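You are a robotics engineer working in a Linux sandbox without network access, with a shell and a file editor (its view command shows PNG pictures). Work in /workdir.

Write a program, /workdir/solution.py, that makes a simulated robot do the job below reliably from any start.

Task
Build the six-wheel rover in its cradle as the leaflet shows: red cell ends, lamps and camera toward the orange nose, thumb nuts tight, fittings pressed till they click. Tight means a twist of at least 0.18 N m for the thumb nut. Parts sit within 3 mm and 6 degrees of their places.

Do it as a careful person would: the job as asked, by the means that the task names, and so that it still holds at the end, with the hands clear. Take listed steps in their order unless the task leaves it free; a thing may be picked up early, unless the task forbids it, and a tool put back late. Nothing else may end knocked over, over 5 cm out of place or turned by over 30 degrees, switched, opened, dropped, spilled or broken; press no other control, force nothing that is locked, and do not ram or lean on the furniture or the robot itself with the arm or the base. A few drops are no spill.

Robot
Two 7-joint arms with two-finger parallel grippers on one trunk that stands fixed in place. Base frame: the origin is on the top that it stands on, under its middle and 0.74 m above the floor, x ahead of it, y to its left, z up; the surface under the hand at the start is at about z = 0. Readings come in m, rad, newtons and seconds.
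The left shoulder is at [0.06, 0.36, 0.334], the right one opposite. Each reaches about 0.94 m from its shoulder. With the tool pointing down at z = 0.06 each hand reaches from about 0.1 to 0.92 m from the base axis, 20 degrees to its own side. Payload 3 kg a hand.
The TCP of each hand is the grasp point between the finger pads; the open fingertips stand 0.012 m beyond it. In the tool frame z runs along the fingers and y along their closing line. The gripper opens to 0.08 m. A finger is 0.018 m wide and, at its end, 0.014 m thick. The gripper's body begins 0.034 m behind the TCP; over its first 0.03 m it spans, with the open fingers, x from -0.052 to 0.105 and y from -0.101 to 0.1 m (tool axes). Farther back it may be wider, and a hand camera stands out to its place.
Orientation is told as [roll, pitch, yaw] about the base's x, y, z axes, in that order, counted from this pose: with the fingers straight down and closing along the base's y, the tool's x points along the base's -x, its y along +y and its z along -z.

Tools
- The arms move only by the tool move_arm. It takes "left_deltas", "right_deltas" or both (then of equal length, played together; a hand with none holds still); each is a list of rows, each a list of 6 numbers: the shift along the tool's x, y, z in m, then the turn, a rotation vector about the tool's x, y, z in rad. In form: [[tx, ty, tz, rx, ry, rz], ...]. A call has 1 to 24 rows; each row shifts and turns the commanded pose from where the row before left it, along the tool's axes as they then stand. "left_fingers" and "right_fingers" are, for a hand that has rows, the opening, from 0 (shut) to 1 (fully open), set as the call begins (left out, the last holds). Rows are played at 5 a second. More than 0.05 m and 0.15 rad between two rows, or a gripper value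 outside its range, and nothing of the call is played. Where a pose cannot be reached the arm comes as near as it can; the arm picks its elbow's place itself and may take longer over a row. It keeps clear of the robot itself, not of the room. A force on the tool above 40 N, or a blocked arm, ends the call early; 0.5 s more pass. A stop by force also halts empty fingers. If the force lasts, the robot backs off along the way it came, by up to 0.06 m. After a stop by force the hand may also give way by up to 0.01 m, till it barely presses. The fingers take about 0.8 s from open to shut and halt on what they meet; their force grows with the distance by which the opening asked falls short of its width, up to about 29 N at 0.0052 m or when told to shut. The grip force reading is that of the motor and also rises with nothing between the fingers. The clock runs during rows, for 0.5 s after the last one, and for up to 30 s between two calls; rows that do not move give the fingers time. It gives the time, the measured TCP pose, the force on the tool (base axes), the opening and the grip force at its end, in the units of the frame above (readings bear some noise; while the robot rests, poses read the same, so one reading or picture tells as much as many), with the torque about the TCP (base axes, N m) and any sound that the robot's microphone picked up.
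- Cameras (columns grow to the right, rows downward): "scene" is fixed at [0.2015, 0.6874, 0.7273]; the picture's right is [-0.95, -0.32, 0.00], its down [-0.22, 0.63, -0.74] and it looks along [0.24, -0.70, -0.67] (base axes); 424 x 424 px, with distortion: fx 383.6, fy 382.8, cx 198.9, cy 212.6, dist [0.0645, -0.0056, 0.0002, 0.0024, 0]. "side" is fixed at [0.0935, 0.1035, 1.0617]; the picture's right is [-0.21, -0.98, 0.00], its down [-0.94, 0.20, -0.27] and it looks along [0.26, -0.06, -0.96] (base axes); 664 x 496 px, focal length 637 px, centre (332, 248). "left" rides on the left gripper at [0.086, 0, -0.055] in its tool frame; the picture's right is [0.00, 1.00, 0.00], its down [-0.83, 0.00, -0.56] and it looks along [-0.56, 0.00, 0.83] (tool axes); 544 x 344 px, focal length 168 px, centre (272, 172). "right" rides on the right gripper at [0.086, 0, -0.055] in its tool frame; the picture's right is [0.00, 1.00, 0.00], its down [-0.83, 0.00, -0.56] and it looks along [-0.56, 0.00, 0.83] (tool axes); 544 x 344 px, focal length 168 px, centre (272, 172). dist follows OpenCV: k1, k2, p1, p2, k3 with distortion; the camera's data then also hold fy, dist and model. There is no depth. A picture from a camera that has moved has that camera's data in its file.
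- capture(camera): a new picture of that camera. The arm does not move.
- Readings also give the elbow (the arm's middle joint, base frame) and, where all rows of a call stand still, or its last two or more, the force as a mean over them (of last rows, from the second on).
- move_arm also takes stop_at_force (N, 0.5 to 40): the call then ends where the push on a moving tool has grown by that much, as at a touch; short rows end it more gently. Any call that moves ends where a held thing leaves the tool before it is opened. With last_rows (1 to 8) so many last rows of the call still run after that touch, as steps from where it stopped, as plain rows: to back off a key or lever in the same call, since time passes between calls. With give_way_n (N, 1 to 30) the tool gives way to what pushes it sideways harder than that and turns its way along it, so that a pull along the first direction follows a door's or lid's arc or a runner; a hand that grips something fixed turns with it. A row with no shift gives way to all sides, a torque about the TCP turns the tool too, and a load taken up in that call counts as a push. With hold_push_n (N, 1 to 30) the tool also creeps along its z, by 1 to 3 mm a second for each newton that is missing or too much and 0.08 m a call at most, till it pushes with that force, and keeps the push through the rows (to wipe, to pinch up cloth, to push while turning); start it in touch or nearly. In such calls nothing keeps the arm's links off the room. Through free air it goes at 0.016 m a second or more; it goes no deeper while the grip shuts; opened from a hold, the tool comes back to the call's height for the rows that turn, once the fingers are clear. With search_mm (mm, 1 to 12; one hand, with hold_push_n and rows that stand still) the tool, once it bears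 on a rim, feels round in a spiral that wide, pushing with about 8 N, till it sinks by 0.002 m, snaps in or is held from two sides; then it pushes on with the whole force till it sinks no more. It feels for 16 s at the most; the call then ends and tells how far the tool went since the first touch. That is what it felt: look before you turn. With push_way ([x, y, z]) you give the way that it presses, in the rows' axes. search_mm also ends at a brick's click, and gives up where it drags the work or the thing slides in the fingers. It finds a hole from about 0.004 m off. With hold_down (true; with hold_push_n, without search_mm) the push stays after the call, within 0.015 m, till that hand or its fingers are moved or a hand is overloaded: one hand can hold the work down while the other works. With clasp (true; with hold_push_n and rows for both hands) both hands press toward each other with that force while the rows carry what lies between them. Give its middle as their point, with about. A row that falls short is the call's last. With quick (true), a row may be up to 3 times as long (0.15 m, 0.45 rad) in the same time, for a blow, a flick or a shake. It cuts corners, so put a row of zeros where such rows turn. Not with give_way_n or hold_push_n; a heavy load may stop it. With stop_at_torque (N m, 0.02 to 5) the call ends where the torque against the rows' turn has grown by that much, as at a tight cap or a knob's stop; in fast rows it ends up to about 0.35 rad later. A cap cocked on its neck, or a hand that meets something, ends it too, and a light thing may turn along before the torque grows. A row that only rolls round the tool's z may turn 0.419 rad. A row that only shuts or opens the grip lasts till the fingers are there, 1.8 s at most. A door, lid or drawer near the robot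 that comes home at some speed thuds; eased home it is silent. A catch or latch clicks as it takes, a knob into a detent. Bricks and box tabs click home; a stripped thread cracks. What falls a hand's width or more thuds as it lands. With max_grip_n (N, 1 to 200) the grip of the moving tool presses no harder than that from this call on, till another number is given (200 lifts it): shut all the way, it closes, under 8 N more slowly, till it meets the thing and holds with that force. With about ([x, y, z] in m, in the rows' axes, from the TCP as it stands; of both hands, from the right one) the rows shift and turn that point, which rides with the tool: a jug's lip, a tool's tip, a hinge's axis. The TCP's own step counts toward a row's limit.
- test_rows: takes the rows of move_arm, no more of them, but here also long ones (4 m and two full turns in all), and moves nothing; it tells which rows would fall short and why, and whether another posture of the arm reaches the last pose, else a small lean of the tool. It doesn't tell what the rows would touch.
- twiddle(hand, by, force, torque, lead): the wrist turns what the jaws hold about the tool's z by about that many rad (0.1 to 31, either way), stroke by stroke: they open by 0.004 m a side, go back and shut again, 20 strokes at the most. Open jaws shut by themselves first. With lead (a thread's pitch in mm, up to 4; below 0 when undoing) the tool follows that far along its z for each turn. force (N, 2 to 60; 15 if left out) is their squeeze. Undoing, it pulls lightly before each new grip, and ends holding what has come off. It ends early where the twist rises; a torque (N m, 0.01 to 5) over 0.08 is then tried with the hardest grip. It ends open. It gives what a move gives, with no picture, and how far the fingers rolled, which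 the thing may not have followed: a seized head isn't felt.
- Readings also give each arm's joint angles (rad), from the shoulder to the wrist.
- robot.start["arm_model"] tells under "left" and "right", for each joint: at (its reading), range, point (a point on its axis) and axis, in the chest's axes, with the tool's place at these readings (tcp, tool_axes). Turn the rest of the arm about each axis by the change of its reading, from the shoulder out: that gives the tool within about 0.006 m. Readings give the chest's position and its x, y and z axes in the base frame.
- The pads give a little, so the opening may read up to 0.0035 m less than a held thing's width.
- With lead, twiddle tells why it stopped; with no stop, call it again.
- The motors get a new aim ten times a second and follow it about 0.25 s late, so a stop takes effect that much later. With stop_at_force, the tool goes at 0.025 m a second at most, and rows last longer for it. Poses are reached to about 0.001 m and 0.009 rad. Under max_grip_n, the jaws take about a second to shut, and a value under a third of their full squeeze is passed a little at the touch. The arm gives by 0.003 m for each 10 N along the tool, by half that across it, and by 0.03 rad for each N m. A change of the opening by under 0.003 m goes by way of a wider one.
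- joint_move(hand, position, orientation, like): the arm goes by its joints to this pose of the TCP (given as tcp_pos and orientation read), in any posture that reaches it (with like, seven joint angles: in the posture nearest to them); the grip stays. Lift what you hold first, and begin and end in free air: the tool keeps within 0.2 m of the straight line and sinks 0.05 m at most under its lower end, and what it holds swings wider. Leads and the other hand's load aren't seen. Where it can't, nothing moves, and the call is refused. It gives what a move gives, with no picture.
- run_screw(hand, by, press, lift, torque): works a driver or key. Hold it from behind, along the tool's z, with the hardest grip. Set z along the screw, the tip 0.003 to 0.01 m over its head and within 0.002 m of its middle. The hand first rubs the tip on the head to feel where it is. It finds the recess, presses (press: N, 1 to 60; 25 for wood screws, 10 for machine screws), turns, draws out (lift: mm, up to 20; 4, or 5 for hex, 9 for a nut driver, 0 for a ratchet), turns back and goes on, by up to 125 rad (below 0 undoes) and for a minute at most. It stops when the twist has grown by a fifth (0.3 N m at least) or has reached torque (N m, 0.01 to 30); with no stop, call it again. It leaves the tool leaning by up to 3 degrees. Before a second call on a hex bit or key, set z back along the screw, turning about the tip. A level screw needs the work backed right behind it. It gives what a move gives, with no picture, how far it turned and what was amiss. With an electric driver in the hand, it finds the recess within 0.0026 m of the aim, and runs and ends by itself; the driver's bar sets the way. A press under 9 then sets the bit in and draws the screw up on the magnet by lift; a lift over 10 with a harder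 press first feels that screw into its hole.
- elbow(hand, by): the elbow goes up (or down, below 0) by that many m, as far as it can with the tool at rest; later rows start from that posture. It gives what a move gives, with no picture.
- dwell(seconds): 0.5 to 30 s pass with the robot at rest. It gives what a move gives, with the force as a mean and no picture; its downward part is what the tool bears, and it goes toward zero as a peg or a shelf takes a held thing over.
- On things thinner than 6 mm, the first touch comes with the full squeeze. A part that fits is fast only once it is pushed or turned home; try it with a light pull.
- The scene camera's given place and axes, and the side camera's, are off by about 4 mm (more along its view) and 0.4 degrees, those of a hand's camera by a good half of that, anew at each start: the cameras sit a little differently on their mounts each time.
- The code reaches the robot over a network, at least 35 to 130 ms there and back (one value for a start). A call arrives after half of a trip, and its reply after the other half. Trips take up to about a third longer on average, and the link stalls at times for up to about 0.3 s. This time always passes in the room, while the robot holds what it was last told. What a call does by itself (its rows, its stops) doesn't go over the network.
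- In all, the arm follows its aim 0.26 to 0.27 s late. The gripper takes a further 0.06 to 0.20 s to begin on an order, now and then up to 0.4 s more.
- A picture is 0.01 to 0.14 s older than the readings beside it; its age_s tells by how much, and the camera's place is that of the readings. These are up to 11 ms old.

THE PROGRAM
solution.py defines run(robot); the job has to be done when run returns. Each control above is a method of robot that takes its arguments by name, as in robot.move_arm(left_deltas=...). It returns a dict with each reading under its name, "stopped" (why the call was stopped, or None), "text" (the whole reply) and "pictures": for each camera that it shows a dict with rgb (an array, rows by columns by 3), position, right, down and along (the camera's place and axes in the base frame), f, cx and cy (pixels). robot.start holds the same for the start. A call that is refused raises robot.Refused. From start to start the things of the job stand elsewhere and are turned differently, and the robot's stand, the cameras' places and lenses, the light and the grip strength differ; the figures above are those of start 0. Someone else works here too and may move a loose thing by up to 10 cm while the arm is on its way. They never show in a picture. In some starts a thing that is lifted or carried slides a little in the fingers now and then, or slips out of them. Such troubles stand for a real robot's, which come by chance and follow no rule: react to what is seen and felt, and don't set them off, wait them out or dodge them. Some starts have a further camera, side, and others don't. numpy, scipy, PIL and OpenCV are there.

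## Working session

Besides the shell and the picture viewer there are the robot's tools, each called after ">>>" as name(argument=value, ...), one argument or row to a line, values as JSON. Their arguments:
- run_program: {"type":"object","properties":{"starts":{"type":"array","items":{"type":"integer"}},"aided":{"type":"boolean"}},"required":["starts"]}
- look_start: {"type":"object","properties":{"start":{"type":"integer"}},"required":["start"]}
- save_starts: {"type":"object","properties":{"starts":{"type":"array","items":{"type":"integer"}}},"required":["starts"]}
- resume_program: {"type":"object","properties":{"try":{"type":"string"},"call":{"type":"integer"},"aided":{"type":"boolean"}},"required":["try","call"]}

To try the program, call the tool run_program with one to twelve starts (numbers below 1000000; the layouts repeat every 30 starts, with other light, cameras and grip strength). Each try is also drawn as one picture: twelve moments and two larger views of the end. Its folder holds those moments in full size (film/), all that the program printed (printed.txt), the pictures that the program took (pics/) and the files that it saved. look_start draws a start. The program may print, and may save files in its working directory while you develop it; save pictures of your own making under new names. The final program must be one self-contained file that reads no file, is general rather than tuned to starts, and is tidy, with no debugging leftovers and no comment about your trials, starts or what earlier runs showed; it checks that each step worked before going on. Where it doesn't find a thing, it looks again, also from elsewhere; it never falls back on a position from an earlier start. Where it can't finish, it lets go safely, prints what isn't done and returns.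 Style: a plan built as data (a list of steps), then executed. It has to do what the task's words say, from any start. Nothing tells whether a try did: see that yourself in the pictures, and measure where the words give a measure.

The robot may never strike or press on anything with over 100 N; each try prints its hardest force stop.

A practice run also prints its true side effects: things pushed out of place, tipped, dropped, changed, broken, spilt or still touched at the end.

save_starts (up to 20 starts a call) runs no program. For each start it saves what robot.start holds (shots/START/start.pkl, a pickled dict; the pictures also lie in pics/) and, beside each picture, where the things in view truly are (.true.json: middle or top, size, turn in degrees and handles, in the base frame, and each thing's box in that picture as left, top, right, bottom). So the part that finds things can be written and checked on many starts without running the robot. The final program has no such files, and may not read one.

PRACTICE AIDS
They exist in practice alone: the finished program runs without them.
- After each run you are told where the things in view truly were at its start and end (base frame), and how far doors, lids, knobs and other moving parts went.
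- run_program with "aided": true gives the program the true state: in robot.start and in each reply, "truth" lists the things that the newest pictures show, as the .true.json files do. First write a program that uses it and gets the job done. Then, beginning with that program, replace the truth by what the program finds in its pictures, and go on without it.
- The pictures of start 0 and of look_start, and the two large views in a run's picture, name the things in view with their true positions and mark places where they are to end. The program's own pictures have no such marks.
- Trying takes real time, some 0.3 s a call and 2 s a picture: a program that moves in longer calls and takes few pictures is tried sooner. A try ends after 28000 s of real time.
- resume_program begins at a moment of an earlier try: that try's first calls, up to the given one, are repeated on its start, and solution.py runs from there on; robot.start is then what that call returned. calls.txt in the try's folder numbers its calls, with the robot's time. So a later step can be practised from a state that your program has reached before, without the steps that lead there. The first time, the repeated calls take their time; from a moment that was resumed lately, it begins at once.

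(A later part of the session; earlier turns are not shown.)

```bash
cd /workdir && cat src/s4_arm.py src/s5_room.py
```

```text
from s3_vision import *  # SECTION

# ======================================================================================
# The arms.
# ======================================================================================

ROW_SHIFT, ROW_TURN, ROWS_PER_CALL = 48.0, 0.145, 24
FULL_OPENING, WRIST_BEHIND = 80.0, 207.0
CAMERA_SEAT = 85.65, 0.0, -54.5
FINGER_POINTS = Shape(finger_solids(0)[:3]).cloud(3.5)
FINGER_POINTS, FINGER_SIDES = (np.r_[FINGER_POINTS, FINGER_POINTS * [1, -1, 1]], np.repeat([Y, -Y], len(FINGER_POINTS), 0))
PALM_POINTS = Shape(palm_solids()).cloud(6)
PALM_POINTS = PALM_POINTS[(PALM_POINTS[:, 2] > -85) | (np.abs(PALM_POINTS[:, 1]) > 95)]


def finger_points(inner, outer, every=1):
    """Points on all that the fingers sweep between two openings (numbers, or one pair for each pose)."""
    inner, outer = (np.asarray(opening, float)[..., None] for opening in (inner, outer))
    points = FINGER_POINTS[::every]
    return points + np.where(np.abs(points[:, 1]) < 0.5, inner, outer)[..., None] / 2 * FINGER_SIDES[::every]


class Trouble(Exception):
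    """A step did not go as it should."""


SETBACKS = Trouble, ValueError, IndexError  # the last two arise where pictures show too little to reckon with


@contextlib.contextmanager
def noting_trouble(note='Going on without that:'):
    """For what the job can do without, or try again."""
    try:
        yield
    except SETBACKS as trouble:
        print(note, f'{trouble}.')


class Arm:
    """Kinematics of one arm in the robot's base frame, for many postures at once."""

    def __init__(self, model, chest):
        self.at = np.array(model['at'])
        self.low, self.high = np.array(model['range']).T
        self.points, self.axes = apply(chest, 1000 * np.array(model['point'])), unit(model['axis']) @ chest[:3, :3].T
        self.tool = chest @ pose(1000 * np.array(model['tcp']), rot(rotvec(np.array(model['tool_axes']).T)))
        self.cross = np.array([np.cross(np.eye(3), a) for a in self.axes])

    def forward(self, joints):
        """A point on each joint's axis, the axes, and the tool's pose."""
        turn = (joints - self.at)[..., None, None]
        turns = np.eye(3) + np.sin(turn) * self.cross + (1 - np.cos(turn)) * (self.cross @ self.cross)
        r, t, points, axes = np.tile(np.eye(3), (len(joints), 1, 1)), 0, [], []
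        for j in range(7):
            points.append(r @ self.points[j] + t)
            axes.append(r @ self.axes[j])
            r = r @ turns[:, j]
            t = points[-1] - r @ self.points[j]
        return np.stack(points, 1), np.stack(axes, 1), pose(t, r) @ self.tool

    def natural(self, tools):
        """Elbow-up postures to begin the search for these poses with."""
        wrist = tools[:, :3, 3] - WRIST_BEHIND * tools[:, :3, 2] - self.points[0]
        bearing = np.arctan2(wrist[:, 1], wrist[:, 0])
        upright = rot(np.cross(tools[:, :3, 2], -Z) / np.sinc(np.arccos(-tools[:, 2, 2].clip(-0.99, 1)) / np.pi)[:, None]) @ tools[:, :3, :3]
        side, middle = self.axes[0, 2], (self.low[6] + self.high[6]) / 2
        joints = np.tile([0, -0.2, 0, 2.1, 0, 1.2, 0], (len(tools), 1))
        joints[:, 0] = side * bearing
        roll = side * (bearing - np.arctan2(-upright[:, 0, 1], upright[:, 1, 1]))
        joints[:, 6] = (roll - middle + np.pi) % (2 * np.pi) - np.pi + middle
        return joints.clip(self.low + 0.2, self.high - 0.2)

    def inverse(self, tools, joints=None, rounds=36):
        """Joint angles for the poses, and which of them are reached."""
        joints = self.natural(tools) if joints is None else np.array(np.broadcast_to(joints, (len(tools), 7)))
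        low, high = self.low + 0.05, self.high - 0.05
        for k in range(rounds):
            points, axes, now = self.forward(joints)
            miss = np.c_[(tools - now)[:, :3, 3] / 1000, 0.3 * rotvec(tools[:, :3, :3] @ now[:, :3, :3].transpose(0, 2, 1))]
            jacobian = np.concatenate([np.cross(axes, now[:, None, :3, 3] - points) / 1000, 0.3 * axes], 2).transpose(0, 2, 1)
            room = np.minimum(joints - low, high - joints)
            ease = (0.1 * np.sign(low + high - 2 * joints) * (1 - room / 0.3).clip(0, 1)
                    - joints * [0, 0, 0.15, 0, 0.045, 0, 0]) * (k < rounds - 8)
            free = jacobian * (room / 0.15).clip(0.02, 1)[:, None]
            push = np.linalg.solve(free @ jacobian.transpose(0, 2, 1) + 2e-4 * np.eye(6), miss[..., None] - jacobian @ ease[..., None])
            step = ease + (free.transpose(0, 2, 1) @ push)[..., 0]
            joints = (joints + step * np.minimum(1, 0.4 / np.abs(step).max(1).clip(1e-9))[:, None]).clip(low, high)
        return joints, np.linalg.norm(miss, axis=1) < 1e-3

    def stretch(self, tools):
        """How far the wrist is from the shoulder at these poses."""
        return np.linalg.norm(tools[:, :3, 3] - WRIST_BEHIND * tools[:, :3, 2] - self.points[0], axis=1)

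    def room(self, joints):
        """How far the nearest joint is from the end of its range."""
        return np.minimum(joints - self.low, self.high - joints).min(-1)


class Hand:
    """One gripper with its arm and camera, moved in world coordinates."""

    def __init__(self, robot, name):
        start = robot.start
        self.robot, self.name = robot, name
        chest = pose(1000 * np.array(start['chest position']), np.array(start['chest axes']).T)
        self.arm = Arm(start['arm_model'][name], chest)
        self.base = pose()          # the robot's base frame in the world, as this arm reads it
        self.mount_error = pose()   # how the camera sits, against how it is said to
        self.load = self.held = None    # the part in the fingers, and its pose in the tool frame
        self.width = 0.0                # of that part between the pads
        self.clicks, self.slipped = 0, False    # fittings heard to go home, less those heard to come out
        self.note(start)
        camera = camera_pose(start['pictures'][name])
        self.mount = pose(CAMERA_SEAT, (inv(self.reported) @ camera)[:3, :3])
        self.camera_bias = (camera - self.reported @ self.mount)[:3, 3]

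    def note(self, reply):
        def reading(key):
            return np.array(reply[f'{self.name}_{key}'], float)

        def line_with(words):
            return next((line for line in reply['text'].splitlines() if words in line), '')

        self.reported = pose(1000 * reading('tcp_pos'), Rotation.from_euler('xyz', reading('orientation')).as_matrix() @ TOOL_DOWN)
        self.joints, self.opening = reading('joint angles'), 1000 * reading('opening')
        self.force = self.base[:3, :3] @ reading('ft_force')
        self.torque = self.base[:3, :3] @ reading('wrist_torque')
        self.text = reply['text']
        self.stopped = reply.get('stopped') or line_with('out of reach')
        heard = line_with('heard:')
        self.clicks += heard.count('snap') + heard.count('click') - heard.count('pop')
        self.slipped |= 'left the tool' in self.stopped

    def order(self, control, **options):
        try:
            self.note(control(**options))
        except self.robot.Refused as refusal:
            raise Trouble(f'the robot refused an order ({refusal})') from None

    @property
    def pose(self):
        return self.base @ self.reported

    def grips(self, width):
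        """Whether the shut fingers have something of that width between them."""
        return not self.slipped and max(width - 5, 0.3 * width) < self.opening < width + 3

    def points(self, palm=True):
        """Points on the hand and on what it holds, in the tool frame."""
        load = [apply(self.held, self.load.shape.cloud(5))] if self.load else []
        return np.concatenate([finger_points(self.opening, self.opening)] + load + [PALM_POINTS] * palm)

    def look(self):
        return View(self, self.robot.capture(camera=self.name)['pictures'][self.name])

    def reach(self, tools, joints=None):
        return self.arm.inverse(inv(self.base) @ tools, joints)

    def divided(self, waypoints, step):
        """The poses, a row apart, on the way from the hand through the waypoints."""
        poses = [self.pose]
        for goal in waypoints:
            shift, turn = gap(poses[-1], goal)
            n = int(np.ceil(max(shift / step, turn / ROW_TURN, 1e-6)))
            poses += list(between(poses[-1], goal, np.arange(1, n + 1) / n))
        return poses

    def move(self, waypoints=(), opening=None, still=0, step=ROW_SHIFT, **options):
        """Goes through the poses, then stands for so many rows.  Returns whether it neither was stopped nor fell short."""
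        poses = self.divided(waypoints, step)
        poses = np.array(poses + poses[-1:] * still)
        rows = (untwist(inv(poses[:-1]) @ poses[1:]) / [1000, 1000, 1000, 1, 1, 1]).tolist()
        if opening is not None:
            options[f'{self.name}_fingers'] = float(np.clip(opening / FULL_OPENING, 0, 1))
        for k in range(0, len(rows), ROWS_PER_CALL):
            self.order(self.robot.move_arm, **{f'{self.name}_deltas': rows[k:k + ROWS_PER_CALL]}, **options)
            if self.stopped:
                return False
        return True

    def set_fingers(self, opening):
        self.move(opening=opening, still=1)
        self.slipped = False

    def push_down(self, force, **options):
        return self.move(still=5, hold_push_n=force, push_way=(-self.pose[2, :3]).tolist(), **options)

    def twiddle(self, **options):
        self.order(self.robot.twiddle, hand=self.name, **options)

    def swing(self, joints):
        """Goes by the joints; for free air only.  Returns whether the robot took the order."""
        goal = self.arm.forward(joints[None])[2][0]
        try:
            self.order(self.robot.joint_move, hand=self.name, position=(goal[:3, 3] / 1000).tolist(), like=joints.tolist(),
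                       orientation=Rotation.from_matrix(goal[:3, :3] @ TOOL_DOWN).as_euler('xyz').tolist())
        except Trouble:
            return False
        return True
from s4_arm import *  # SECTION

# ======================================================================================
# Keeping clear of things.
# ======================================================================================

LIMB_RADIUS, PALM_RADIUS = 75.0, 118.0
CRUISING_HEIGHT, LEAST_PLAY = 75.0, 1.3
STEADY = 3.0    # how far a centre of mass may seem to overhang before the thing is taken to tip


class Relief:
    """The height of the highest thing over each cell of the table."""
    CORNER, SIZE = np.array([-750, -480]), np.array([1500, 980])

    def __init__(self, heights=None, cell=1):
        self.heights, self.cell = np.zeros(self.SIZE, np.float32) if heights is None else heights, cell

    def with_bodies(self, bodies):
        heights = self.heights.copy()
        for body in bodies:
            normals = body.shape.normals @ body.place[:3, :3].T
            offsets = body.shape.offsets + normals @ (body.place[:3, 3] - np.r_[self.CORNER, 0])
            corners = apply(body.place, body.shape.corners)[..., :2] - self.CORNER
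            for solid, planes, corner in zip(body.shape.solids, np.dstack([normals, offsets]).astype(np.float32), corners):
                (i0, j0), (i1, j1) = np.array([corner.min(0), corner.max(0) + 1]).clip(0, self.SIZE).astype(int)
                xs, ys = np.arange(i0, i1, dtype=np.float32)[:, None] + 0.5, np.arange(j0, j1, dtype=np.float32) + 0.5
                top, bottom = np.inf, -np.inf
                for a, b, c, d in planes[:None if solid.is_round else 6]:
                    z = (d - a * xs - b * ys) / (c if abs(c) > 1e-4 else 1e-4)
                    top, bottom = (np.minimum(top, z), bottom) if c >= -1e-4 else (top, np.maximum(bottom, z))
                np.maximum(heights[i0:i1, j0:j1], np.where(top > bottom, top, 0), out=heights[i0:i1, j0:j1])
        return Relief(heights)

    def grown(self, aside, up):
        """With everything made wider and higher by so many mm; narrower if aside is below 0."""
        change = cv2.dilate if aside > 0 else cv2.erode
        return Relief(change(self.heights, np.ones((2 * abs(aside) + 1,) * 2, np.uint8)) + np.float32(up))

    def for_balls(self, radius, cell=10):
        """How low the middle of a ball may come."""
        coarse = self.grown(cell // 2, 0).heights[cell // 2::cell, cell // 2::cell]
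        reach = cell * np.arange(-int(radius // cell), int(radius // cell) + 1)
        cap = radius ** 2 - reach[:, None] ** 2 - reach ** 2
        return Relief(ndimage.grey_dilation(coarse, footprint=cap > 0, structure=np.sqrt(cap.clip(0)), mode='nearest'), cell)

    def at(self, points):
        i, j = (((points[..., k] - self.CORNER[k]) / self.cell).astype(np.intp) for k in range(2))
        return self.heights[i.clip(0, self.heights.shape[0] - 1), j.clip(0, self.heights.shape[1] - 1)]

    def clearance(self, poses, points):
        """For each pose, how far the lowest of the points that ride on it stays above the relief."""
        out = [np.zeros(0)]
        for k in range(0, len(poses), 200):
            placed = apply(poses[k:k + 200], points if points.ndim == 2 else points[k:k + 200])
            out.append((placed[..., 2] - self.at(placed)).min(-1))
        return np.concatenate(out)

    def lowered(self, poses, points):
        """The poses, raised or lowered till the points touch the relief."""
        return pose(-self.clearance(poses, points)[:, None] * Z) @ poses

    def toppled(self, poses, points, balance):
        """The poses, tipped a little way as a thing with this centre of mass would, and lowered."""
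        ways = ring(np.arange(8) * np.pi / 4)
        placed, centres = apply(poses, points), poses[:, :3, :3] @ balance + poses[:, :3, 3]
        gaps, arms = (placed[..., 2] - self.at(placed)).astype(np.float32), (placed - centres[:, None]).astype(np.float32)
        tips = np.zeros((len(poses), 3))
        for angle in (0.16, 0.12, 0.08, 0.05, 0.03, 0.015):
            steps = np.r_[[np.zeros(3)], angle * ways]
            drops = (steps + (1 - np.cos(angle)) * Z * steps.any(1)[:, None]).astype(np.float32) @ arms.transpose(0, 2, 1)
            best = ((drops - gaps[:, None]).max(2) + STEADY * np.linalg.norm(steps, axis=1)).argmin(1)
            gaps, tips = gaps - drops[np.arange(len(poses)), best], tips + steps[best]
            arms = arms @ rot(np.cross(Z, steps)).astype(np.float32).transpose(0, 2, 1)[best]
        return self.lowered(pose(centres, rot(np.cross(Z, tips))) @ pose(-centres) @ poses, points)


class Room:
    """The free space that a relief leaves to the robot."""

    def __init__(self, relief, robot_bodies):
        self.limbs = relief.for_balls(LIMB_RADIUS)
        self.wide = relief.grown(14, 14)
        self.aloft = Relief(self.wide.heights.clip(CRUISING_HEIGHT))
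        relief = relief.with_bodies(robot_bodies)
        self.tight, self.easy = relief.grown(1, 0.8), relief.grown(4, 2.5)

    def limb_clearance(self, hand, joints):
        """How far the arm stays from the things on the table, the wall and the shelf on it."""
        points, axes, tools = hand.arm.forward(joints)
        forearm = [points[:, 3] + along * (points[:, 4] - points[:, 3]) + bulge * axes[:, 5]
                   for along, bulge in ((0, 0), (0.3, 0), (0.55, 15), (0.8, 45), (1, 58), (1, 0))]
        wrist = [tools[:, :3, 3] - back * tools[:, :3, 2] for back in (WRIST_BEHIND, WRIST_BEHIND + 40, 70)]
        balls = apply(hand.base, np.stack(forearm + wrist, 1))
        _, y, z = np.moveaxis(balls, -1, 0)
        to_shelf = np.hypot((SHELF_FRONT - y).clip(0), np.maximum(SHELF_FOOT - z, z - SHELF_TOP).clip(0))
        behind = np.minimum(to_shelf, WALL - y) - np.r_[[LIMB_RADIUS] * 8, PALM_RADIUS]
        return np.minimum((z - self.limbs.at(balls))[:, :-1].min(1), behind.min(1))

    def hand_cost(self, tools, widths):
        """How cramped the hand is at these poses and on its way there, with the fingers about things of these
        widths; infinite where it would touch something."""
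        def fingers(relief, chosen, play, back=0, every=1):
            points = finger_points(widths[chosen], widths[chosen] + 2 * play, every)
            return relief.clearance(tools[chosen] @ pose(-back * Z), points)

        cost = np.full(len(tools), np.inf)
        for left in np.array_split(np.arange(len(tools)), len(tools) // 400 + 1):
            for back, every in ((0, 11), (0, 1), (22, 3), (45, 3)):
                left = left[fingers(self.tight, left, LEAST_PLAY, back, every) > 0]
                left = left[self.tight.clearance(tools[left] @ pose(-back * Z), PALM_POINTS[::every]) > 0]
            cost[left] = (0.3 * (-fingers(self.easy, left, 3) / 6).clip(0, 1) + 0.6 * (fingers(self.tight, left, 2.5) < 0)
                          + 0.3 * (-self.wide.clearance(tools[left], PALM_POINTS) / 20).clip(0, 1)
                          + 0.9 * (-self.easy.clearance(tools[left], PALM_POINTS) / 2).clip(0, 1))
        return cost

    def play(self, tool, width):
        """How far each finger may stand off a thing of this width."""
        for play in (9, 7, 5.5, 4, 3, 2):
            points = finger_points(width, min(width + 2.4 * play, FULL_OPENING))
            if self.tight.clearance(tool @ pose(-np.outer((0, 11, 22, 45), Z)), points).min() > 0:
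                return play
        return LEAST_PLAY
```

```bash
cd /workdir && cat src/s10_planning.py
```

```text
from s9_scene import *  # SECTION

# ======================================================================================
# Choosing how to hold a part, so that it can be both picked up and built in, if need be
# after it has been put down and taken anew.  Costs are on one scale; infinite is impossible.
# ======================================================================================

PAD_HALF_WIDTH, PAD_BACK, PAD_TIP, RECESS = 9.0, -5.0, 12.0, 2.3
STEEPEST, REGRASP_COST, NUT_PLAY = 62 * DEG, 1.2, 5.0
SLIDE_STEP, SLIDE_STEPS = 3.0, 24
TIPS, TIPPING_COST = (0, 21 * DEG, -21 * DEG), 1.5
PALM = Shape(palm_solids())
PUSHING_TURNS = np.array([pose(r=rot(axis * lean * DEG)) @ tool_pose((0, 0, 0), yaw) for lean, count in ((0, 1), (17, 6), (33, 10), (47, 12))
                          for axis in ring(np.arange(count) * 2 * np.pi / count) for yaw in range(0, 360, 18)])


@dataclass
class Grasps:
    """Tool poses in a part's frame, with the width between the pads and the costs of each."""
    tools: np.ndarray
    widths: np.ndarray
    costs: np.ndarray
    fitting_costs: np.ndarray

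    def __getitem__(self, chosen):
        return Grasps(*(column[chosen] for column in vars(self).values()))

    def with_turns(self, turns):
        """Each of them after each of the turns."""
        repeated = self[np.tile(np.arange(len(self.tools)), len(turns))]
        repeated.tools = (turns[:, None] @ self.tools).reshape(-1, 4, 4)
        return repeated


def squeeze(points):
    """For a part's points in the tool frame: the middle between the shut pads' contacts, the width there and how
    deep in the fingers they bear.  None if they would get no sure hold."""
    x, y, z = points[np.abs(points[:, 0]) < PAD_HALF_WIDTH + 2.5].T

    def under_pad(margin):
        return (np.abs(x) < PAD_HALF_WIDTH + margin) & (z > PAD_BACK - min(margin, 0)) & (z < PAD_TIP + margin)

    sure, possible = under_pad(-2.8), under_pad(1.2)
    if not sure.any() or np.ptp(y[possible]) > min(np.ptp(y[sure]) + 0.5, FULL_OPENING - 4):
        return None
    middle, width = (y[sure].max() + y[sure].min()) / 2, np.ptp(y[sure])
    if np.any((z <= PAD_BACK) & (np.abs(y - middle) > width / 2 + RECESS)):
        return None
    contacts = [np.c_[x, z][under_pad(0) & (side * (y - middle) > width / 2 - 0.3)] for side in BOTH]
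    one, other = (contact.mean(0) for contact in contacts)
    if np.linalg.norm(one - other) > 4:
        return None
    return np.insert((one + other) / 2, 1, middle), width, PAD_TIP - max(contact[:, 1].min() for contact in contacts)


@functools.cache
def grasps_of(kind):
    found = []
    for pinch in kind.pinches:
        first = frame(np.cross(pinch.axis, X if abs(pinch.axis[0]) < 0.9 else Y), pinch.axis)
        for point, angle, back in itertools.product(pinch.points, range(0, 360, 10), (0, 3, 6, 9)):
            tool = pose(point, first @ rot(Y * angle * DEG)) @ pose(-back * Z)
            hold = squeeze(apply(inv(tool), kind.core.cloud(1.5)))
            if hold and np.hypot(hold[0][0], hold[0][2] - back) < 8:
                middle, width, depth = hold
                cost = pinch.cost + 0.7 * max(0, 1 - depth / 12) ** 2 + 0.007 * abs(apply(inv(tool), kind.balance)[0])
                for way in (tool @ pose(middle * Y, rot(half * np.pi * Z)) for half in (0, 1)):
                    if PALM.depth_inside(apply(inv(way), kind.cloud)).max() < -2:
                        found.append((way, width, cost, pinch.fitting_cost))
    return Grasps(*map(np.array, zip(*found)))


def slope_cost(tools):
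    slope = np.arccos(np.clip(-tools[..., 2, 2], -1, 1))
    return np.where(slope < STEEPEST, 0.9 * slope ** 2, np.inf)


def settings(kind, tools, up, tip):
    """For each grasp, the part's pose on the table if it is tipped out of this rest about the pads' line, and
    what that costs: it has to fall back to the rest when it is let go."""
    turns = [up_to_z(up) @ rot(share * tip * tools[:, :3, 1]) for share in (1, 1.4)]
    depth, deeper = (((kind.balance - kind.feet) @ turn[:, 2].T).max(0) for turn in turns)
    falls_back = (deeper > depth) & (np.abs(tools[:, :3, 1] @ up) < 0.1)
    return pose(np.outer(depth - turns[0][:, 2] @ kind.balance, Z), turns[0]), np.where(falls_back, TIPPING_COST, np.inf) if tip else 0 * depth


@functools.cache
def table_costs(kind, tip):
    """For each of a kind's ways to rest, the cost of each grasp on a clear table."""
    grasps, out = grasps_of(kind), []
    turned = grasps.with_turns(kind.turns)
    for up in kind.rests:
        places, costs = settings(kind, turned.tools, up, tip)
        tools = places @ turned.tools
        upward = tools[:, 2, :3]
        lowest = np.minimum((upward @ np.array([(x, 0, PAD_TIP) for x in (-9, 9)]).T).min(1) - np.abs(upward[:, 1]) * (turned.widths / 2 + 20),
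                            (upward @ PALM.corners.reshape(-1, 3).T).min(1) - 3)
        out.append(np.where(tools[:, 2, 3] + lowest > 1.5, costs + slope_cost(tools), np.inf).reshape(len(kind.turns), -1).min(0))
    return np.array(out) + grasps.costs


def slide(part, way, aside):
    """Where a fingertip touches a part when it comes this way, off its middle by a share of its half breadth,
    and the places that the part then passes through."""
    place, across, places = part.place, np.cross(Z, way), []
    points = apply(place, part.kind.cloud) - apply(place, part.kind.balance)
    lane = apply(place, part.kind.balance) @ across + aside * np.abs(points @ across).max()
    inertia, front, touch = 0.6 * (points[:, :2] ** 2).sum(1).mean(), None, None
    for _ in range(SLIDE_STEPS):
        points, centre = apply(place, part.kind.cloud), apply(place, part.kind.balance)
        points = points[np.abs(points @ across - lane) < PAD_HALF_WIDTH]
        if front is None:
            front = (points @ way).min()
            touch = front * way + lane * across + min(centre[2], points[:, 2].min() + 10) * Z
        front += SLIDE_STEP
        depths = (front - points @ way).clip(0)
        if not depths.any():
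            break
        arm = np.cross(Z, np.average(points, 0, depths) - centre)
        shift = np.linalg.solve(np.eye(3) + np.outer(arm, arm) / inertia, depths.max() * way)
        place = pose(shift) @ turns_about(centre, rot(Z * (arm @ shift) / inertia)) @ place
        places.append(place)
    return touch, np.array(places)


@dataclass
class Choice:
    """A pose of a hand about a part."""
    cost: float
    hand: Hand
    tool: np.ndarray
    joints: np.ndarray
    width: float
    place: np.ndarray           # of the part
    stroke: np.ndarray = None   # of a push


class Planner:
    """Plans the handling of parts of one kind for a step, or with no step just to get them out of the way."""

    def __init__(self, mover, scene, kind, step=None):
        self.mover, self.scene, self.kind, self.step = mover, scene, kind, step
        self.grasps, self.random = grasps_of(kind), np.random.default_rng(0)
        taking, putting = table_costs(kind, 0), np.min([table_costs(kind, tip) for tip in TIPS], 0)
        anywhere = self.grasps.fitting_costs + 1.5 * slope_cost(self.grasps.tools)
        at_seat = dict.fromkeys(mover.hands, anywhere) if step is None else self.seat_costs()
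        self.seat_is_free, via_table = np.isfinite(list(at_seat.values())).any(), np.inf
        for _ in range(4):
            self.rest_costs = (taking + np.minimum(np.min(list(at_seat.values()), 0), via_table)).min(1)
            via_table = REGRASP_COST + (putting + self.rest_costs[:, None]).min(0)
        self.onward = {hand: np.minimum(costs, via_table) for hand, costs in at_seat.items()}

    def arm_costs(self, hand, room, tools):
        """The posture costs of many poses; those that are nearly alike share one."""
        spare = self.mover.spare_room(hand, inv(hand.base) @ tools).clip(-1, 30)
        keys = np.c_[tools[:, :3, 1:3].reshape(-1, 6) * 5, tools[:, :3, 3] / 60, np.floor(spare / 8)].round()
        _, first, which = np.unique(keys, axis=0, return_index=True, return_inverse=True)
        return self.mover.posture_cost(hand, room, tools[first])[0][which.ravel()]

    def fitting_costs(self, room, tools, widths):
        """The hand's costs at the seat.  About a nut it has to stand straight and be free to turn."""
        cost = 1.5 * slope_cost(tools)
        if self.kind.fastening != 'screw':
            upright = np.isfinite(cost)
            cost[upright] += room.hand_cost(tools[upright], widths[upright])
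            return cost
        cost[-tools[:, 2, 2] < np.cos(4 * DEG)] = np.inf
        for k in np.nonzero(np.isfinite(cost))[0]:
            strokes = tools[k] @ pose(0.7 * -Z, rot(np.outer(np.arange(12), Z) * np.pi / 6))
            cost[k] += room.hand_cost(strokes, np.full(12, widths[k] + 2 * NUT_PLAY)).max()
        return cost

    def seat_costs(self):
        room, turns = self.scene.room(*self.scene.on_seat(self.step)), self.kind.turns
        grasps = self.grasps.with_turns(turns)
        tools, cost = self.scene.seat(self.step) @ grasps.tools, grasps.fitting_costs.copy()
        fit = np.isfinite(cost)
        cost[fit] += self.fitting_costs(room, tools[fit], grasps.widths[fit])
        fit, by_hand = np.isfinite(cost), {hand: cost.copy() for hand in self.mover.hands}
        for hand, total in by_hand.items():
            total[fit] += self.arm_costs(hand, room, tools[fit])
        return {hand: total.reshape(len(turns), -1).min(0) for hand, total in by_hand.items()}

    def cheapest(self, room, tools, widths, places, bounds, hand_cost=None, stroke=None):
        """The best choice among the poses; bounds holds, for each hand, what each costs before hand and arm are tried.

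        With a stroke, the arm has to follow that too."""
        least, best = np.min(list(bounds.values()), 0), None
        order = np.argsort(least)[:np.isfinite(least).sum()]
        for batch in np.array_split(order, len(order) // 250 + 1):
            if not len(batch) or (best and least[batch[0]] > best.cost - 0.1):
                break
            cramped = (hand_cost or room.hand_cost)(tools[batch], widths[batch])
            for hand, bound in bounds.items():
                total = bound[batch] + cramped
                free = np.nonzero(total < (best.cost if best else np.inf))[0]
                if stroke is not None:
                    total[free] += 0.5 * self.arm_costs(hand, room, shifted(tools[batch[free]], stroke))
                few = free[np.argsort(total[free] + self.arm_costs(hand, room, tools[batch[free]]))[:6]]
                cost, joints = self.mover.posture_cost(hand, room, tools[batch[few]])
                for c, k, q in zip(cost + total[few], batch[few], joints):
                    if c < (best.cost if best else np.inf):
                        best = Choice(c, hand, tools[k], q, widths[k], places[k], stroke)
        return best

    def pick(self, place, room):
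        """The best way to pick up a part that lies there, or None."""
        turns = self.kind.turns
        grasps = self.grasps.with_turns(turns)
        tools, places = place @ grasps.tools, np.repeat(place @ turns, len(self.grasps.tools), 0)
        costs = slope_cost(tools) + grasps.costs
        for miss in self.mover.misses:
            apart, across = tools[:, :3, 3] - miss[:3, 3], np.cross(tools[:, :3, 1], miss[:3, 1])
            costs += 0.5 * np.exp(-((apart / 25) ** 2 + (across / 0.35) ** 2).sum(1))
        bounds = {hand: costs + np.tile(onward, len(turns)) + 0.03 * (hand in self.mover.parked) for hand, onward in self.onward.items()}
        return self.cheapest(room, tools, grasps.widths, places, bounds)

    def fitting(self, hand):
        """The best way to bring what the hand holds to the seat, or None."""
        room, places = self.scene.room(), self.scene.seat(self.step) @ self.kind.turns
        tools = places @ inv(hand.held)
        held_as = self.grasps.tools[:, :3] - inv(hand.held)[:3]
        nearest = np.argmin(np.linalg.norm(held_as[..., 3], axis=1) / 8 + np.linalg.norm(held_as[..., :3], axis=(1, 2)))
        bounds = {hand: self.grasps.fitting_costs[nearest] + 0.03 * gap(hand.pose, tools)[1]}
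        return self.cheapest(room, tools, np.full(len(tools), hand.width), places, bounds, functools.partial(self.fitting_costs, room))

    def clear_spots(self, near, away_from):
        """Level places on the table and the mat with the most room round them, and a cost for each."""
        heights = self.scene.room().tight.heights[::3, ::3]
        level = ndimage.maximum_filter(heights, 3) - ndimage.minimum_filter(heights, 3) < 1
        flat, free = (3 * ndimage.distance_transform_edt(mask) for mask in (level & (heights < 13), heights < 20))
        xs, ys = (np.arange(n) * 3 + corner for n, corner in zip(heights.shape, Relief.CORNER))
        points = np.stack(np.broadcast_arrays(xs[:, None], ys, heights - 0.8), -1)
        cost = (1 - (free - self.kind.radius) / 70).clip(0) + np.linalg.norm(points[..., :2] - near[:2], axis=-1) / 1500
        cost[(flat < min(0.85 * self.kind.radius, 60)) | (np.abs(points[..., 0]) > 400) | (np.abs(points[..., 1] - 10) > 230)] = np.inf
        for point in away_from:
            cost[np.linalg.norm(points[..., :2] - point[:2], axis=-1) < 130 + self.kind.radius] = np.inf
        cost[(np.abs(points[..., 0]) < 190) & (np.abs(points[..., 1]) < 125 + self.kind.radius)] += 3
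        spots = []
        while len(spots) < 10 and np.isfinite(cost.min()):
            best = np.unravel_index(cost.argmin(), cost.shape)
            spots.append((points[best], 0.4 * cost[best]))
            cost[np.linalg.norm(points[..., :2] - points[best][:2], axis=-1) < 55] = np.inf
        return spots

    def put_down(self, hand, away_from=()):
        """The best way to put down what the hand holds, so that it can be taken anew, or None."""
        kind, room, best = self.kind, self.scene.room(), None
        yaws = pose(r=rot(np.outer(np.arange(12) * np.pi / 6, Z)))[:, None]
        ups = [*kind.rests, -hand.held[2, :3]]      # if it can be brought to no rest, it is set down as it hangs
        options = [[settings(kind, kind.turns @ inv(hand.held), up, tip) for up in ups] for tip in TIPS]
        ways = np.array([[yaws @ places @ kind.turns for places, _ in row] for row in options])
        ways[..., :2, 3] -= (ways[..., :3, :3] @ kind.middle + ways[..., :3, 3])[..., :2]
        efforts = slope_cost(ways @ inv(hand.held)) + np.array([[cost for _, cost in row] for row in options])[:, :, None]
        efforts[:, -1] += 25
        costs = efforts + np.r_[self.rest_costs.clip(0, 12), 0][:, None, None]
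        possible = np.isfinite(costs)
        ways, settled, efforts, costs = ways[possible], np.broadcast_to(ways[0], ways.shape)[possible], efforts[possible], costs[possible]
        for k, (spot, cramped) in enumerate(self.clear_spots(hand.pose[:3, 3], away_from) * 2 if possible.any() else ()):
            places, whims = shifted(ways, spot), self.random.random(possible.shape[1:3] + (1,))
            bounds = costs + 0.04 * k * np.broadcast_to(whims, possible.shape)[possible]
            bounds[room.easy.clearance(places, kind.feet) < -3.5] = np.inf
            choice = self.cheapest(room, places @ inv(hand.held), np.full(len(ways), hand.width), places, {hand: bounds})
            if choice:
                way = gap(choice.place, places)[1].argmin()
                again = self.pick(shifted(settled[way], spot), room)
                choice.cost += efforts[way] - bounds[way] + cramped + (again.cost if again else 20)
                best = min(choice, best or choice, key=lambda c: c.cost)
            if best and best.cost < costs.min() + 0.3 + 0.05 * k:
                break
        return best

    def blockers(self, part):
        """The loose parts that stand in the way of the best hold that the part would offer without them."""
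        others = [other for other in self.scene.loose() if other is not part]
        choice = self.pick(part.place, self.scene.room(part, *others))
        if choice is None:
            return []
        points = np.r_[finger_points(choice.width, choice.width + 5), PALM_POINTS]
        way = choice.tool @ pose(-np.outer((0, 22, 45), Z))
        return [other for other in others if np.linalg.norm(other.middle - part.middle) < 150 + other.kind.radius
                and Relief().with_bodies([other]).grown(2, 1).clearance(way, points).min() < 0]

    def shove(self, part, hands):
        """The best way to push a part to where it can be picked up, or toward that; or None.

        One of the hands does so with its shut fingers, or the only one with what it holds."""
        room, ground, options = self.scene.room(part), self.scene.ground(part), []
        for way, aside in itertools.product(ring(np.arange(16) * np.pi / 8), (0, 0.55, -0.55)):
            touch, turning = slide(part, way, aside)
            guided = pose(np.outer(np.arange(1, SLIDE_STEPS + 1), SLIDE_STEP * way)) @ part.place
            free, free_if_guided = (np.cumprod(ground.clearance(t, self.kind.feet) > -1.5).sum() for t in (turning, guided))
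            places, free = (guided, free_if_guided) if free < min(5, len(turning), free_if_guided) else (turning, free)
            for steps in sorted({min(free, share * len(places) // 3) for share in (1, 2, 3)}) if free > 4 else ():
                choice = self.pusher(hands, room, part, touch, way * steps * SLIDE_STEP)
                if choice is None:
                    break
                choice.place = ground.lowered(places[steps - 1][None], self.kind.feet)[0]
                choice.cost += 0.6 * gap(part.place, choice.place)[1] + 0.1 * abs((choice.place - part.place)[2, 3])
                options.append(choice)
        options, cleared = sorted(options, key=lambda option: option.cost)[:40], self.scene.room(*self.scene.loose())
        for option in options:
            now = self.pick(option.place, room)
            later, gain = now or self.pick(option.place, cleared), self.remoteness(part.place) - self.remoteness(option.place)
            option.cost += now.cost if now else 8 + later.cost if later else 25 - gain / 20 if gain > 10 else np.inf
        return min((option for option in options if np.isfinite(option.cost)), key=lambda option: option.cost, default=None)

    def remoteness(self, place):
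        """How far a part lies from the middle of the mat, and how near to the foot of an arm."""
        middle = apply(place, self.kind.middle)
        to_foot = min(np.linalg.norm((middle - apply(hand.base, hand.arm.points[0]))[:2]) for hand in self.mover.hands)
        return np.linalg.norm(middle) + 2 * max(0, 220 - to_foot)

    def pusher(self, hands, room, part, touch, stroke):
        """The best pose of a hand just behind a point of the part, for pushing it by the stroke; or None."""
        def along_stroke(relief, tools, points):
            return np.min([relief.clearance(shifted(tools, share * stroke), points) for share in np.linspace(0, 1, 8)], 0)

        def cramped(tools, _):
            free = np.arange(len(tools))
            for relief, chosen in ((room.easy, PALM_POINTS[::13]), (room.easy, PALM_POINTS), (room.tight, points)):
                free = free[along_stroke(relief, tools[free], chosen) > 0]
            return np.where(np.isin(np.arange(len(tools)), free), 0, np.inf)

        way, top = unit(stroke), apply(part.place, self.kind.cloud)[:, 2].max()
        points = hands[0].points(palm=False) if hands[0].load else finger_points(0, 0)
        turns = pose(r=rot(Z * np.arctan2(way[1], way[0]))) @ PUSHING_TURNS
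        turned = apply(turns, points)
        lowest = turned[..., 2].min(1)
        front = np.where(turned[..., 2] - lowest[:, None] < top - touch[2] + 2, turned @ way, -np.inf).max(1)
        tips = turned[..., :2].mean(1, where=turned[..., 2:] < lowest[:, None, None] + 4)
        tools = pose(touch - np.c_[tips, lowest + 3] - (front - tips @ way[:2] + 3)[:, None] * way) @ turns
        raised = (1.2 - along_stroke(room.tight, tools, points[points[:, 2] > points[:, 2].max() - 17])).clip(0)
        costs = np.where(touch[2] - 3 + raised < min(top - 4, touch[2] + 5), slope_cost(tools) + 0.05 * raised, np.inf)
        tools = shifted(tools, np.outer(raised, Z))
        return self.cheapest(room, tools, np.zeros(len(tools)), tools, dict.fromkeys(hands, costs), cramped, stroke)
```

```bash
cd /workdir && cat src/s11_handling.py src/s12_job.py
```

```text
from s10_planning import *  # SECTION

# ======================================================================================
# Handling the parts.
# ======================================================================================

HOVER, TOUCH, PUSH = 45.0, 5.0, 20.0    # mm before a grasp; N at a touch and to push a part home
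SEEN_IN, FELT_IN = 2.0, 4.2             # mm over its seat, at most, for a part that is in
FEELING_STEP = 2.5                      # mm a row
TIGHT, NUT_PITCH, NUT_RUN_IN = 0.25, 1.25, 8.5      # N m; mm a turn; mm over its seat once it is on the stud


class Handler:
    """Picks parts up, puts them down and builds them in."""

    def __init__(self, mover, scene):
        self.mover, self.scene = mover, scene
        self.balked = False     # the last try to put a part down ended too high

    def withdraw(self, hand, part):
        """Draws the open fingers off the part."""
        hand.move(self.way_off(hand, part, hand.pose), stop_at_force=GUARD)

    def lift(self, hand, by):
        if not hand.move([self.mover.above(hand, hand.pose, by)], stop_at_force=2 * GUARD):
            raise Trouble(f'the {hand.name} hand was stopped: {hand.stopped}')

    def let_go(self, hand):
        """Opens the fingers as far as there is room, and draws them back."""
        part, play = hand.load, self.scene.room().play(hand.pose, hand.width)
        hand.set_fingers(hand.width + 2 * play)
        part.place, hand.load = hand.pose @ hand.held, None
        self.withdraw(hand, part)

    def way_off(self, hand, part, tool):
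        """Two poses: back along the fingers till they are clear of the part, and from there straight up."""
        backs, points = np.array([22, 33, 45, 60, 75, 90]), hand.points()
        poses = tool @ pose(-np.outer(backs, Z))
        free = max(1, np.cumprod(self.scene.room(part).tight.clearance(poses, points) > -0.5).sum())
        clear = Relief().with_bodies([part]).grown(2, 2).clearance(poses[:free], points) > 0
        last = clear.argmax() if clear.any() else free - 1
        return [poses[last], self.mover.above(hand, poses[last], max(HOVER - backs[last], 1))]

    def take(self, part, choice):
        hand = choice.hand
        hand.set_fingers(choice.width + 2 * self.scene.room(part).play(choice.tool, choice.width))
        back, hover = self.way_off(hand, part, choice.tool)
        self.mover.travel(hand, hover, choice.joints)
        view = hand.look()
        belief = stiffness_at(inv(part.place) @ pose(part.middle), (2, 2, 0.1), (0.3, 0.3, 4))
        place, support = fit_edges(part, [view], [self.scene.cover(view, part)], belief, (5, 4, 3, 2, 1.5))
        shift, turn = part.kind.apart(part.place, place)
        if support < 0.3 or shift > 5 or turn > 0.15 or self.scene.sight(view).belies(part):
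            raise Trouble(f'the {part.kind.name} is no longer where it was')
        (back, tool), part.place = place @ inv(part.place) @ [back, choice.tool], place
        opening = hand.opening
        arrived = hand.move([back, tool], stop_at_force=TOUCH) or gap(hand.pose, tool)[0] < 2
        if arrived:
            hand.set_fingers(0)
        if not arrived or not hand.grips(choice.width):
            trouble = f'shut to {hand.opening:.0f} mm on' if arrived else 'did not get down to'
            self.mover.misses.append(tool)
            if 'out of reach' in hand.text:
                self.mover.barred.append((hand, tool))
            hand.set_fingers(opening)
            hand.move([back, hover], stop_at_force=GUARD)
            raise Trouble(f'the fingers {trouble} the {part.kind.name}')
        along_pads = twist(untwist(inv(hand.pose) @ tool) * (1, 0, 1, 0, 1, 0))
        hand.load, hand.held, hand.width = part, along_pads @ inv(choice.tool) @ choice.place, choice.width

    def measure_hold(self, hand, view):
        """The pose of the load in the tool's frame; if it has slid or swung in the fingers, the hand learns of it."""
        def fitted(start, shift, turn, reaches):
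            belief = stiffness_at(inv(start) @ pose(r=frame(down, Y)), shift, turn)
            place, support = fit_edges(Body(hand.load.shape, view.tool @ start), [view], [np.zeros(view.free.shape)], belief, reaches)
            return inv(view.tool) @ place, support

        def merit(fit):
            shift, turn = gap(inv(fit[0]), inv(hand.held))
            return (fit[1] - 0.1 - 0.008 * shift - 0.4 * turn) * (fit[1] > 0.55)

        down = unit(-view.tool[2, :3] * (1, 0, 1))
        held, support = fitted(hand.held, (0.5, 0.15, 0.25), (0.4, 1, 0.4), (3, 2, 1.5, 1.5))
        slips = [pose(way * down) for way in range(-6, 20, 3)] + [pose(r=rot(Y * angle * DEG)) for angle in (-16, -8, 8, 16)]
        slid = max((fitted(slip @ hand.held, (0.8, 0.2, 2), (0.6, 4, 0.6), (4, 3, 2, 1.5, 1.5)) for slip in slips), key=merit)
        if merit(slid) > support:
            hand.held = held = slid[0]
        return held

    def put_down(self, hand, choice):
        self.mover.travel(hand, self.mover.above(hand, choice.tool, 20), choice.joints)
        tool = choice.place @ inv(self.measure_hold(hand, hand.look()))
        hand.move([shifted(tool, 12 * Z), shifted(tool, -5 * Z)], stop_at_force=3)
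        self.balked = hand.pose[2, 3] - tool[2, 3] > 6 and not hand.slipped and not self.balked
        if self.balked:
            self.mover.barred.append((hand, tool))
            self.lift(hand, 25)
            raise Trouble(f'something is in the way where the {hand.load.kind.name} was to be put down')
        self.let_go(hand)

    def shove(self, part, choice):
        hand = choice.hand
        if not hand.load:
            hand.set_fingers(0)
        self.mover.travel(hand, self.mover.above(hand, choice.tool, 30), choice.joints)
        if hand.move([choice.tool, shifted(choice.tool, choice.stroke)], stop_at_force=TOUCH):
            part.place = choice.place
        else:
            self.mover.barred.append((hand, choice.tool))
        hand.move([shifted(hand.pose, -2 * unit(choice.stroke))])
        self.lift(hand, 30)

    def offer(self, hand, step, choice):
        """Brings the load close over its seat, and returns the tool's pose for having it in."""
        turn, views = inv(self.scene.seat(step)) @ choice.place, []
        clear = 2.5 - min(self.scene.room().easy.clearance(choice.place[None], step.kind.cloud)[0], -11.5)
        self.mover.travel(hand, shifted(choice.tool, (clear + 25) * Z), choice.joints)
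        for height in (clear, clear - 1, clear - 2):
            views.append(hand.look())
            hand_held = self.measure_hold(hand, views[-1])
            self.scene.measure_rover(step, views[-2:])
            tool = self.scene.seat(step) @ turn @ inv(hand_held)
            if not hand.grips(hand.width) or np.any(np.array(gap(tool, choice.tool)) > (14, 0.35)):
                raise Trouble(f'the {step.kind.name} has slid in the fingers')
            aside = np.linalg.norm((hand.pose @ hand_held - self.scene.seat(step))[:2, 3])
            if len(views) > 1 and aside < 1.5:
                break
            self.mover.glide(hand, [shifted(tool, height * Z)], stop_at_force=GUARD)
        return tool

    def insert(self, hand, step, tool):
        """Lowers the load, feeling for its holes if need be.  Returns whether it went in."""
        def height():
            return hand.pose[2, 3] - tool[2, 3]

        def is_in():
            return hand.clicks > clicks or height() < (NUT_RUN_IN if fastening == 'screw' else FELT_IN)

        clicks, fastening, caught_at = hand.clicks, step.kind.fastening, np.inf
        hand.move([shifted(tool, (height() - 2) * Z), shifted(tool, -4 * Z)], step=FEELING_STEP, stop_at_force=1.4 * TOUCH)
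        if height() < -3 and not hand.stopped and hand.clicks == clicks:
            return False
        while not is_in() and not hand.slipped and height() < caught_at - 5:
            caught_at = height()
            hand.push_down(PUSH if fastening == 'click' else PUSH / 2, search_mm=4)
        if fastening == 'click' and hand.clicks == clicks and is_in() and not hand.slipped:
            hand.push_down(PUSH)
        if hand.slipped:
            raise Trouble(f'the {step.kind.name} left the fingers')
        return is_in()

    def tighten(self, hand, tool):
        """Runs the nut that the hand holds down its stud.  Returns whether it got tight at its seat."""
        part, tight = hand.load, False
        for _ in range(4):
            hand.twiddle(by=31, force=30, torque=TIGHT, lead=NUT_PITCH)
            tight = 'rose to the torque' in hand.text
            if tight or 'on nothing' in hand.text:
                break
        part.place, hand.load = hand.pose @ hand.held, None
        self.withdraw(hand, part)
        return tight

    def build_in(self, hand, step, planner):
        """Takes the load to its seat and makes it fast there."""
        for _ in range(3):
            choice = planner.fitting(hand)
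            if choice is None:
                raise Trouble(f'the {step.kind.name} cannot be brought to its seat in this hold')
            if self.make_fast(hand, step, self.offer(hand, step, choice)):
                return
        raise Trouble(f'the {step.kind.name} does not go in')

    def make_fast(self, hand, step, tool, again=False):
        """Pushes or screws the load home and lets go of it, or else lifts it off.  Returns whether it went in.

        What is pushed home again may have clicked the first time."""
        part, clicks = hand.load, hand.clicks
        if not self.insert(hand, step, tool):
            self.lift(hand, 20)
            return False
        if part.kind.fastening == 'screw':
            part.fast = self.tighten(hand, tool)
        else:
            self.let_go(hand)
            part.fast = part.kind.fastening == 'set' or hand.clicks + again > clicks
        if part.fast and self.scene.height_in_seat(part, step, [hand.look()], [0], 0.4) < SEEN_IN:
            part.place, part.step = self.scene.seat(step), step
        return True
from s11_handling import *  # SECTION

# ======================================================================================
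# The job.
# ======================================================================================

ROUNDS_PER_STEP, NEIGHBOURHOOD = 20, 125.0
FIRST_IDEA = pose((300, 0, 0), rot(-90 * DEG * Z))  # of the cradle in the base frame: as near as it may stand


class Job:
    def __init__(self, robot):
        self.hands = [Hand(robot, name) for name in ('left', 'right')]
        for hand in self.hands:
            hand.base = inv(FIRST_IDEA)
        self.scene = Scene(self.hands)
        self.mover = Mover(robot, self.hands, self.scene)
        self.lookout, self.handler = Lookout(self.mover, self.scene), Handler(self.mover, self.scene)

    def planner(self, kind, step=None):
        return Planner(self.mover, self.scene, kind, step)

    def not_done(self):
        return [step for step in PLAN if all(part.step is not step for part in self.scene.parts)]

    def begin(self):
        """Draws the hands back from the wall and its shelf, and looks round."""
        for hand in self.hands:
            x, _, z = hand.reported[:3, 3]
            back = shifted(hand.reported, min(450 - x, 0) * X)
            hand.move([hand.base @ back, hand.base @ shifted(back, max(340 - z, 0) * Z)], opening=FULL_OPENING)
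        self.lookout.survey()

    def unload(self, away_from=()):
        """Puts down what the hands hold, and looks for what they have lost."""
        for hand in self.hands:
            if hand.load and not hand.slipped and hand.opening > 1:
                choice = self.planner(hand.load.kind).put_down(hand, away_from)
                if choice is None:
                    raise Trouble(f'there is nowhere to put the {hand.load.kind.name} down')
                self.handler.put_down(hand, choice)
            elif hand.load:
                part, hand.load = hand.load, None
                self.scene.lose(part)
                self.handler.lift(hand, 30)
                self.lookout.search_round(hand.pose[:3, 3])

    def fetch(self, part, planner, waiting=()):
        """Picks the part up and returns the hand that has it, or else makes room for that."""
        if not self.lookout.inspect(part):
            raise Trouble(f'the {part.kind.name} is not where it was')
        choice = planner.pick(part.place, self.scene.room(part))
        if choice is None:
            return self.make_room(part, planner, (*waiting, part))
        self.handler.take(part, choice)
        part.fast = False
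        self.handler.lift(choice.hand, 25)
        return choice.hand

    def make_room(self, part, planner, waiting):
        """Takes away what is in the way of the part, or pushes the part into the open: where no finger gets, with the mast."""
        others = sorted((other for other in self.scene.loose() if other not in waiting and len(waiting) < 3),
                        key=lambda other: np.linalg.norm(other.middle - part.middle))
        blockers, mast = [other for other in planner.blockers(part) if other in others], [other for other in others if other.kind is MAST]
        choice = None if blockers else planner.shove(part, self.hands)
        if choice is None:
            for other in blockers or [other for other in others if np.linalg.norm(other.middle - part.middle) < NEIGHBOURHOOD]:
                return self.move_aside(other, waiting)
        if choice is None and mast:
            hand = self.fetch(mast[0], self.planner(MAST), waiting)
            if hand is None:
                return
            choice = planner.shove(part, [hand])
        if choice is None:
            raise Trouble(f'the {part.kind.name} cannot be got at')
        self.handler.shove(part, choice)

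    def move_aside(self, part, waiting=()):
        if self.fetch(part, self.planner(part.kind), waiting):
            self.unload([other.middle for other in waiting])

    def in_the_way(self, step, planner):
        """A loose part that lies on the step's seat, keeps the hands from that, or could not be picked up once it is taken."""
        built, on_seat = Body(step.kind.shape, self.scene.seat(step)), self.scene.on_seat(step)
        distances = {part: np.linalg.norm((part.middle - built.place[:3, 3])[:2]) for part in self.scene.loose()}
        near = [part for part, distance in distances.items() if distance < 170]
        if not planner.seat_is_free:
            return min(near, key=lambda part: distances[part] - 4 * part.middle[2], default=None)
        for part in near:
            if part.kind is not step.kind:
                if part in on_seat or not self.planner(part.kind).pick(part.place, self.scene.room(part, added=[built])):
                    return part

    def secure(self, part, step, planner):
        """Finishes the step with a part that already stands in line with the seat.  Returns whether it does."""
        views = [self.lookout.close_look(part, [])]
        views.append(self.lookout.close_look(part, views))
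        self.scene.measure_rover(step, views)
        height, seat = self.scene.height_in_seat(part, step, views, (0, 4, 8), 0.5), self.scene.seat(step)
        if height < SEEN_IN and part.fast:
            part.place, part.step = seat, step
        elif np.isfinite(height):
            part.place = shifted(seat, height * Z)
            choice = planner.pick(part.place, self.scene.room(part))
            if choice is None:
                raise Trouble(f'the {part.kind.name} cannot be got at in its seat')
            self.handler.take(part, choice)
            self.handler.make_fast(choice.hand, step, shifted(choice.hand.pose, -height * Z), again=True)
        return np.isfinite(height)

    def advance(self, step):
        """Does the step, or the next thing that it needs."""
        self.unload()
        if all(part.kind is not step.kind for part in self.scene.loose()):
            self.lookout.search_table()
        parts = [part for part in self.scene.loose() if part.kind is step.kind]
        if not parts:
            raise Trouble(f'no {step.kind.name} is to be seen')
        planner, on_seat = self.planner(step.kind, step), self.scene.on_seat(step)
        obstacle = self.in_the_way(step, planner)
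        if obstacle:
            return self.move_aside(obstacle)
        if on_seat and self.secure(on_seat[0], step, planner):
            return
        parts = on_seat or parts
        picks = [planner.pick(part.place, self.scene.room(part)) for part in parts]
        hand = self.fetch(parts[np.argmin([pick.cost if pick else np.inf for pick in picks])], planner)
        if hand and planner.fitting(hand):
            self.handler.build_in(hand, step, planner)
        elif hand:
            choice = planner.put_down(hand)
            if choice:
                self.handler.put_down(hand, choice)

    def build(self):
        """Carries out the plan.  If a step drags on, and at the end, the rover is checked, and what has come off is built in again."""
        rounds = dict.fromkeys(PLAN, 0)
        while self.not_done():
            step = self.not_done()[0]
            rounds[step] += 1
            if rounds[step] > ROUNDS_PER_STEP:
                raise Trouble(f'{step} does not succeed')
            with noting_trouble(f'In {step}:'):
                self.advance(step)
            if step not in self.not_done():
                print(f'Done: {step}.')
            if not self.not_done() or rounds[step] % 7 == 0:
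                with noting_trouble():
                    self.lookout.check_rover()

    def finish(self):
        """Leaves the hands empty and clear of all."""
        for _ in range(3):
            with noting_trouble():
                self.unload()
        for hand in self.hands * 2:
            with noting_trouble():
                self.mover.park(hand)
        for step in self.not_done():
            print(f'Not done: {step}.')


def run(robot):
    job = Job(robot)
    try:
        job.begin()
        job.build()
    except SETBACKS as trouble:
        print(f'Giving up: {trouble}.')
    job.finish()
```

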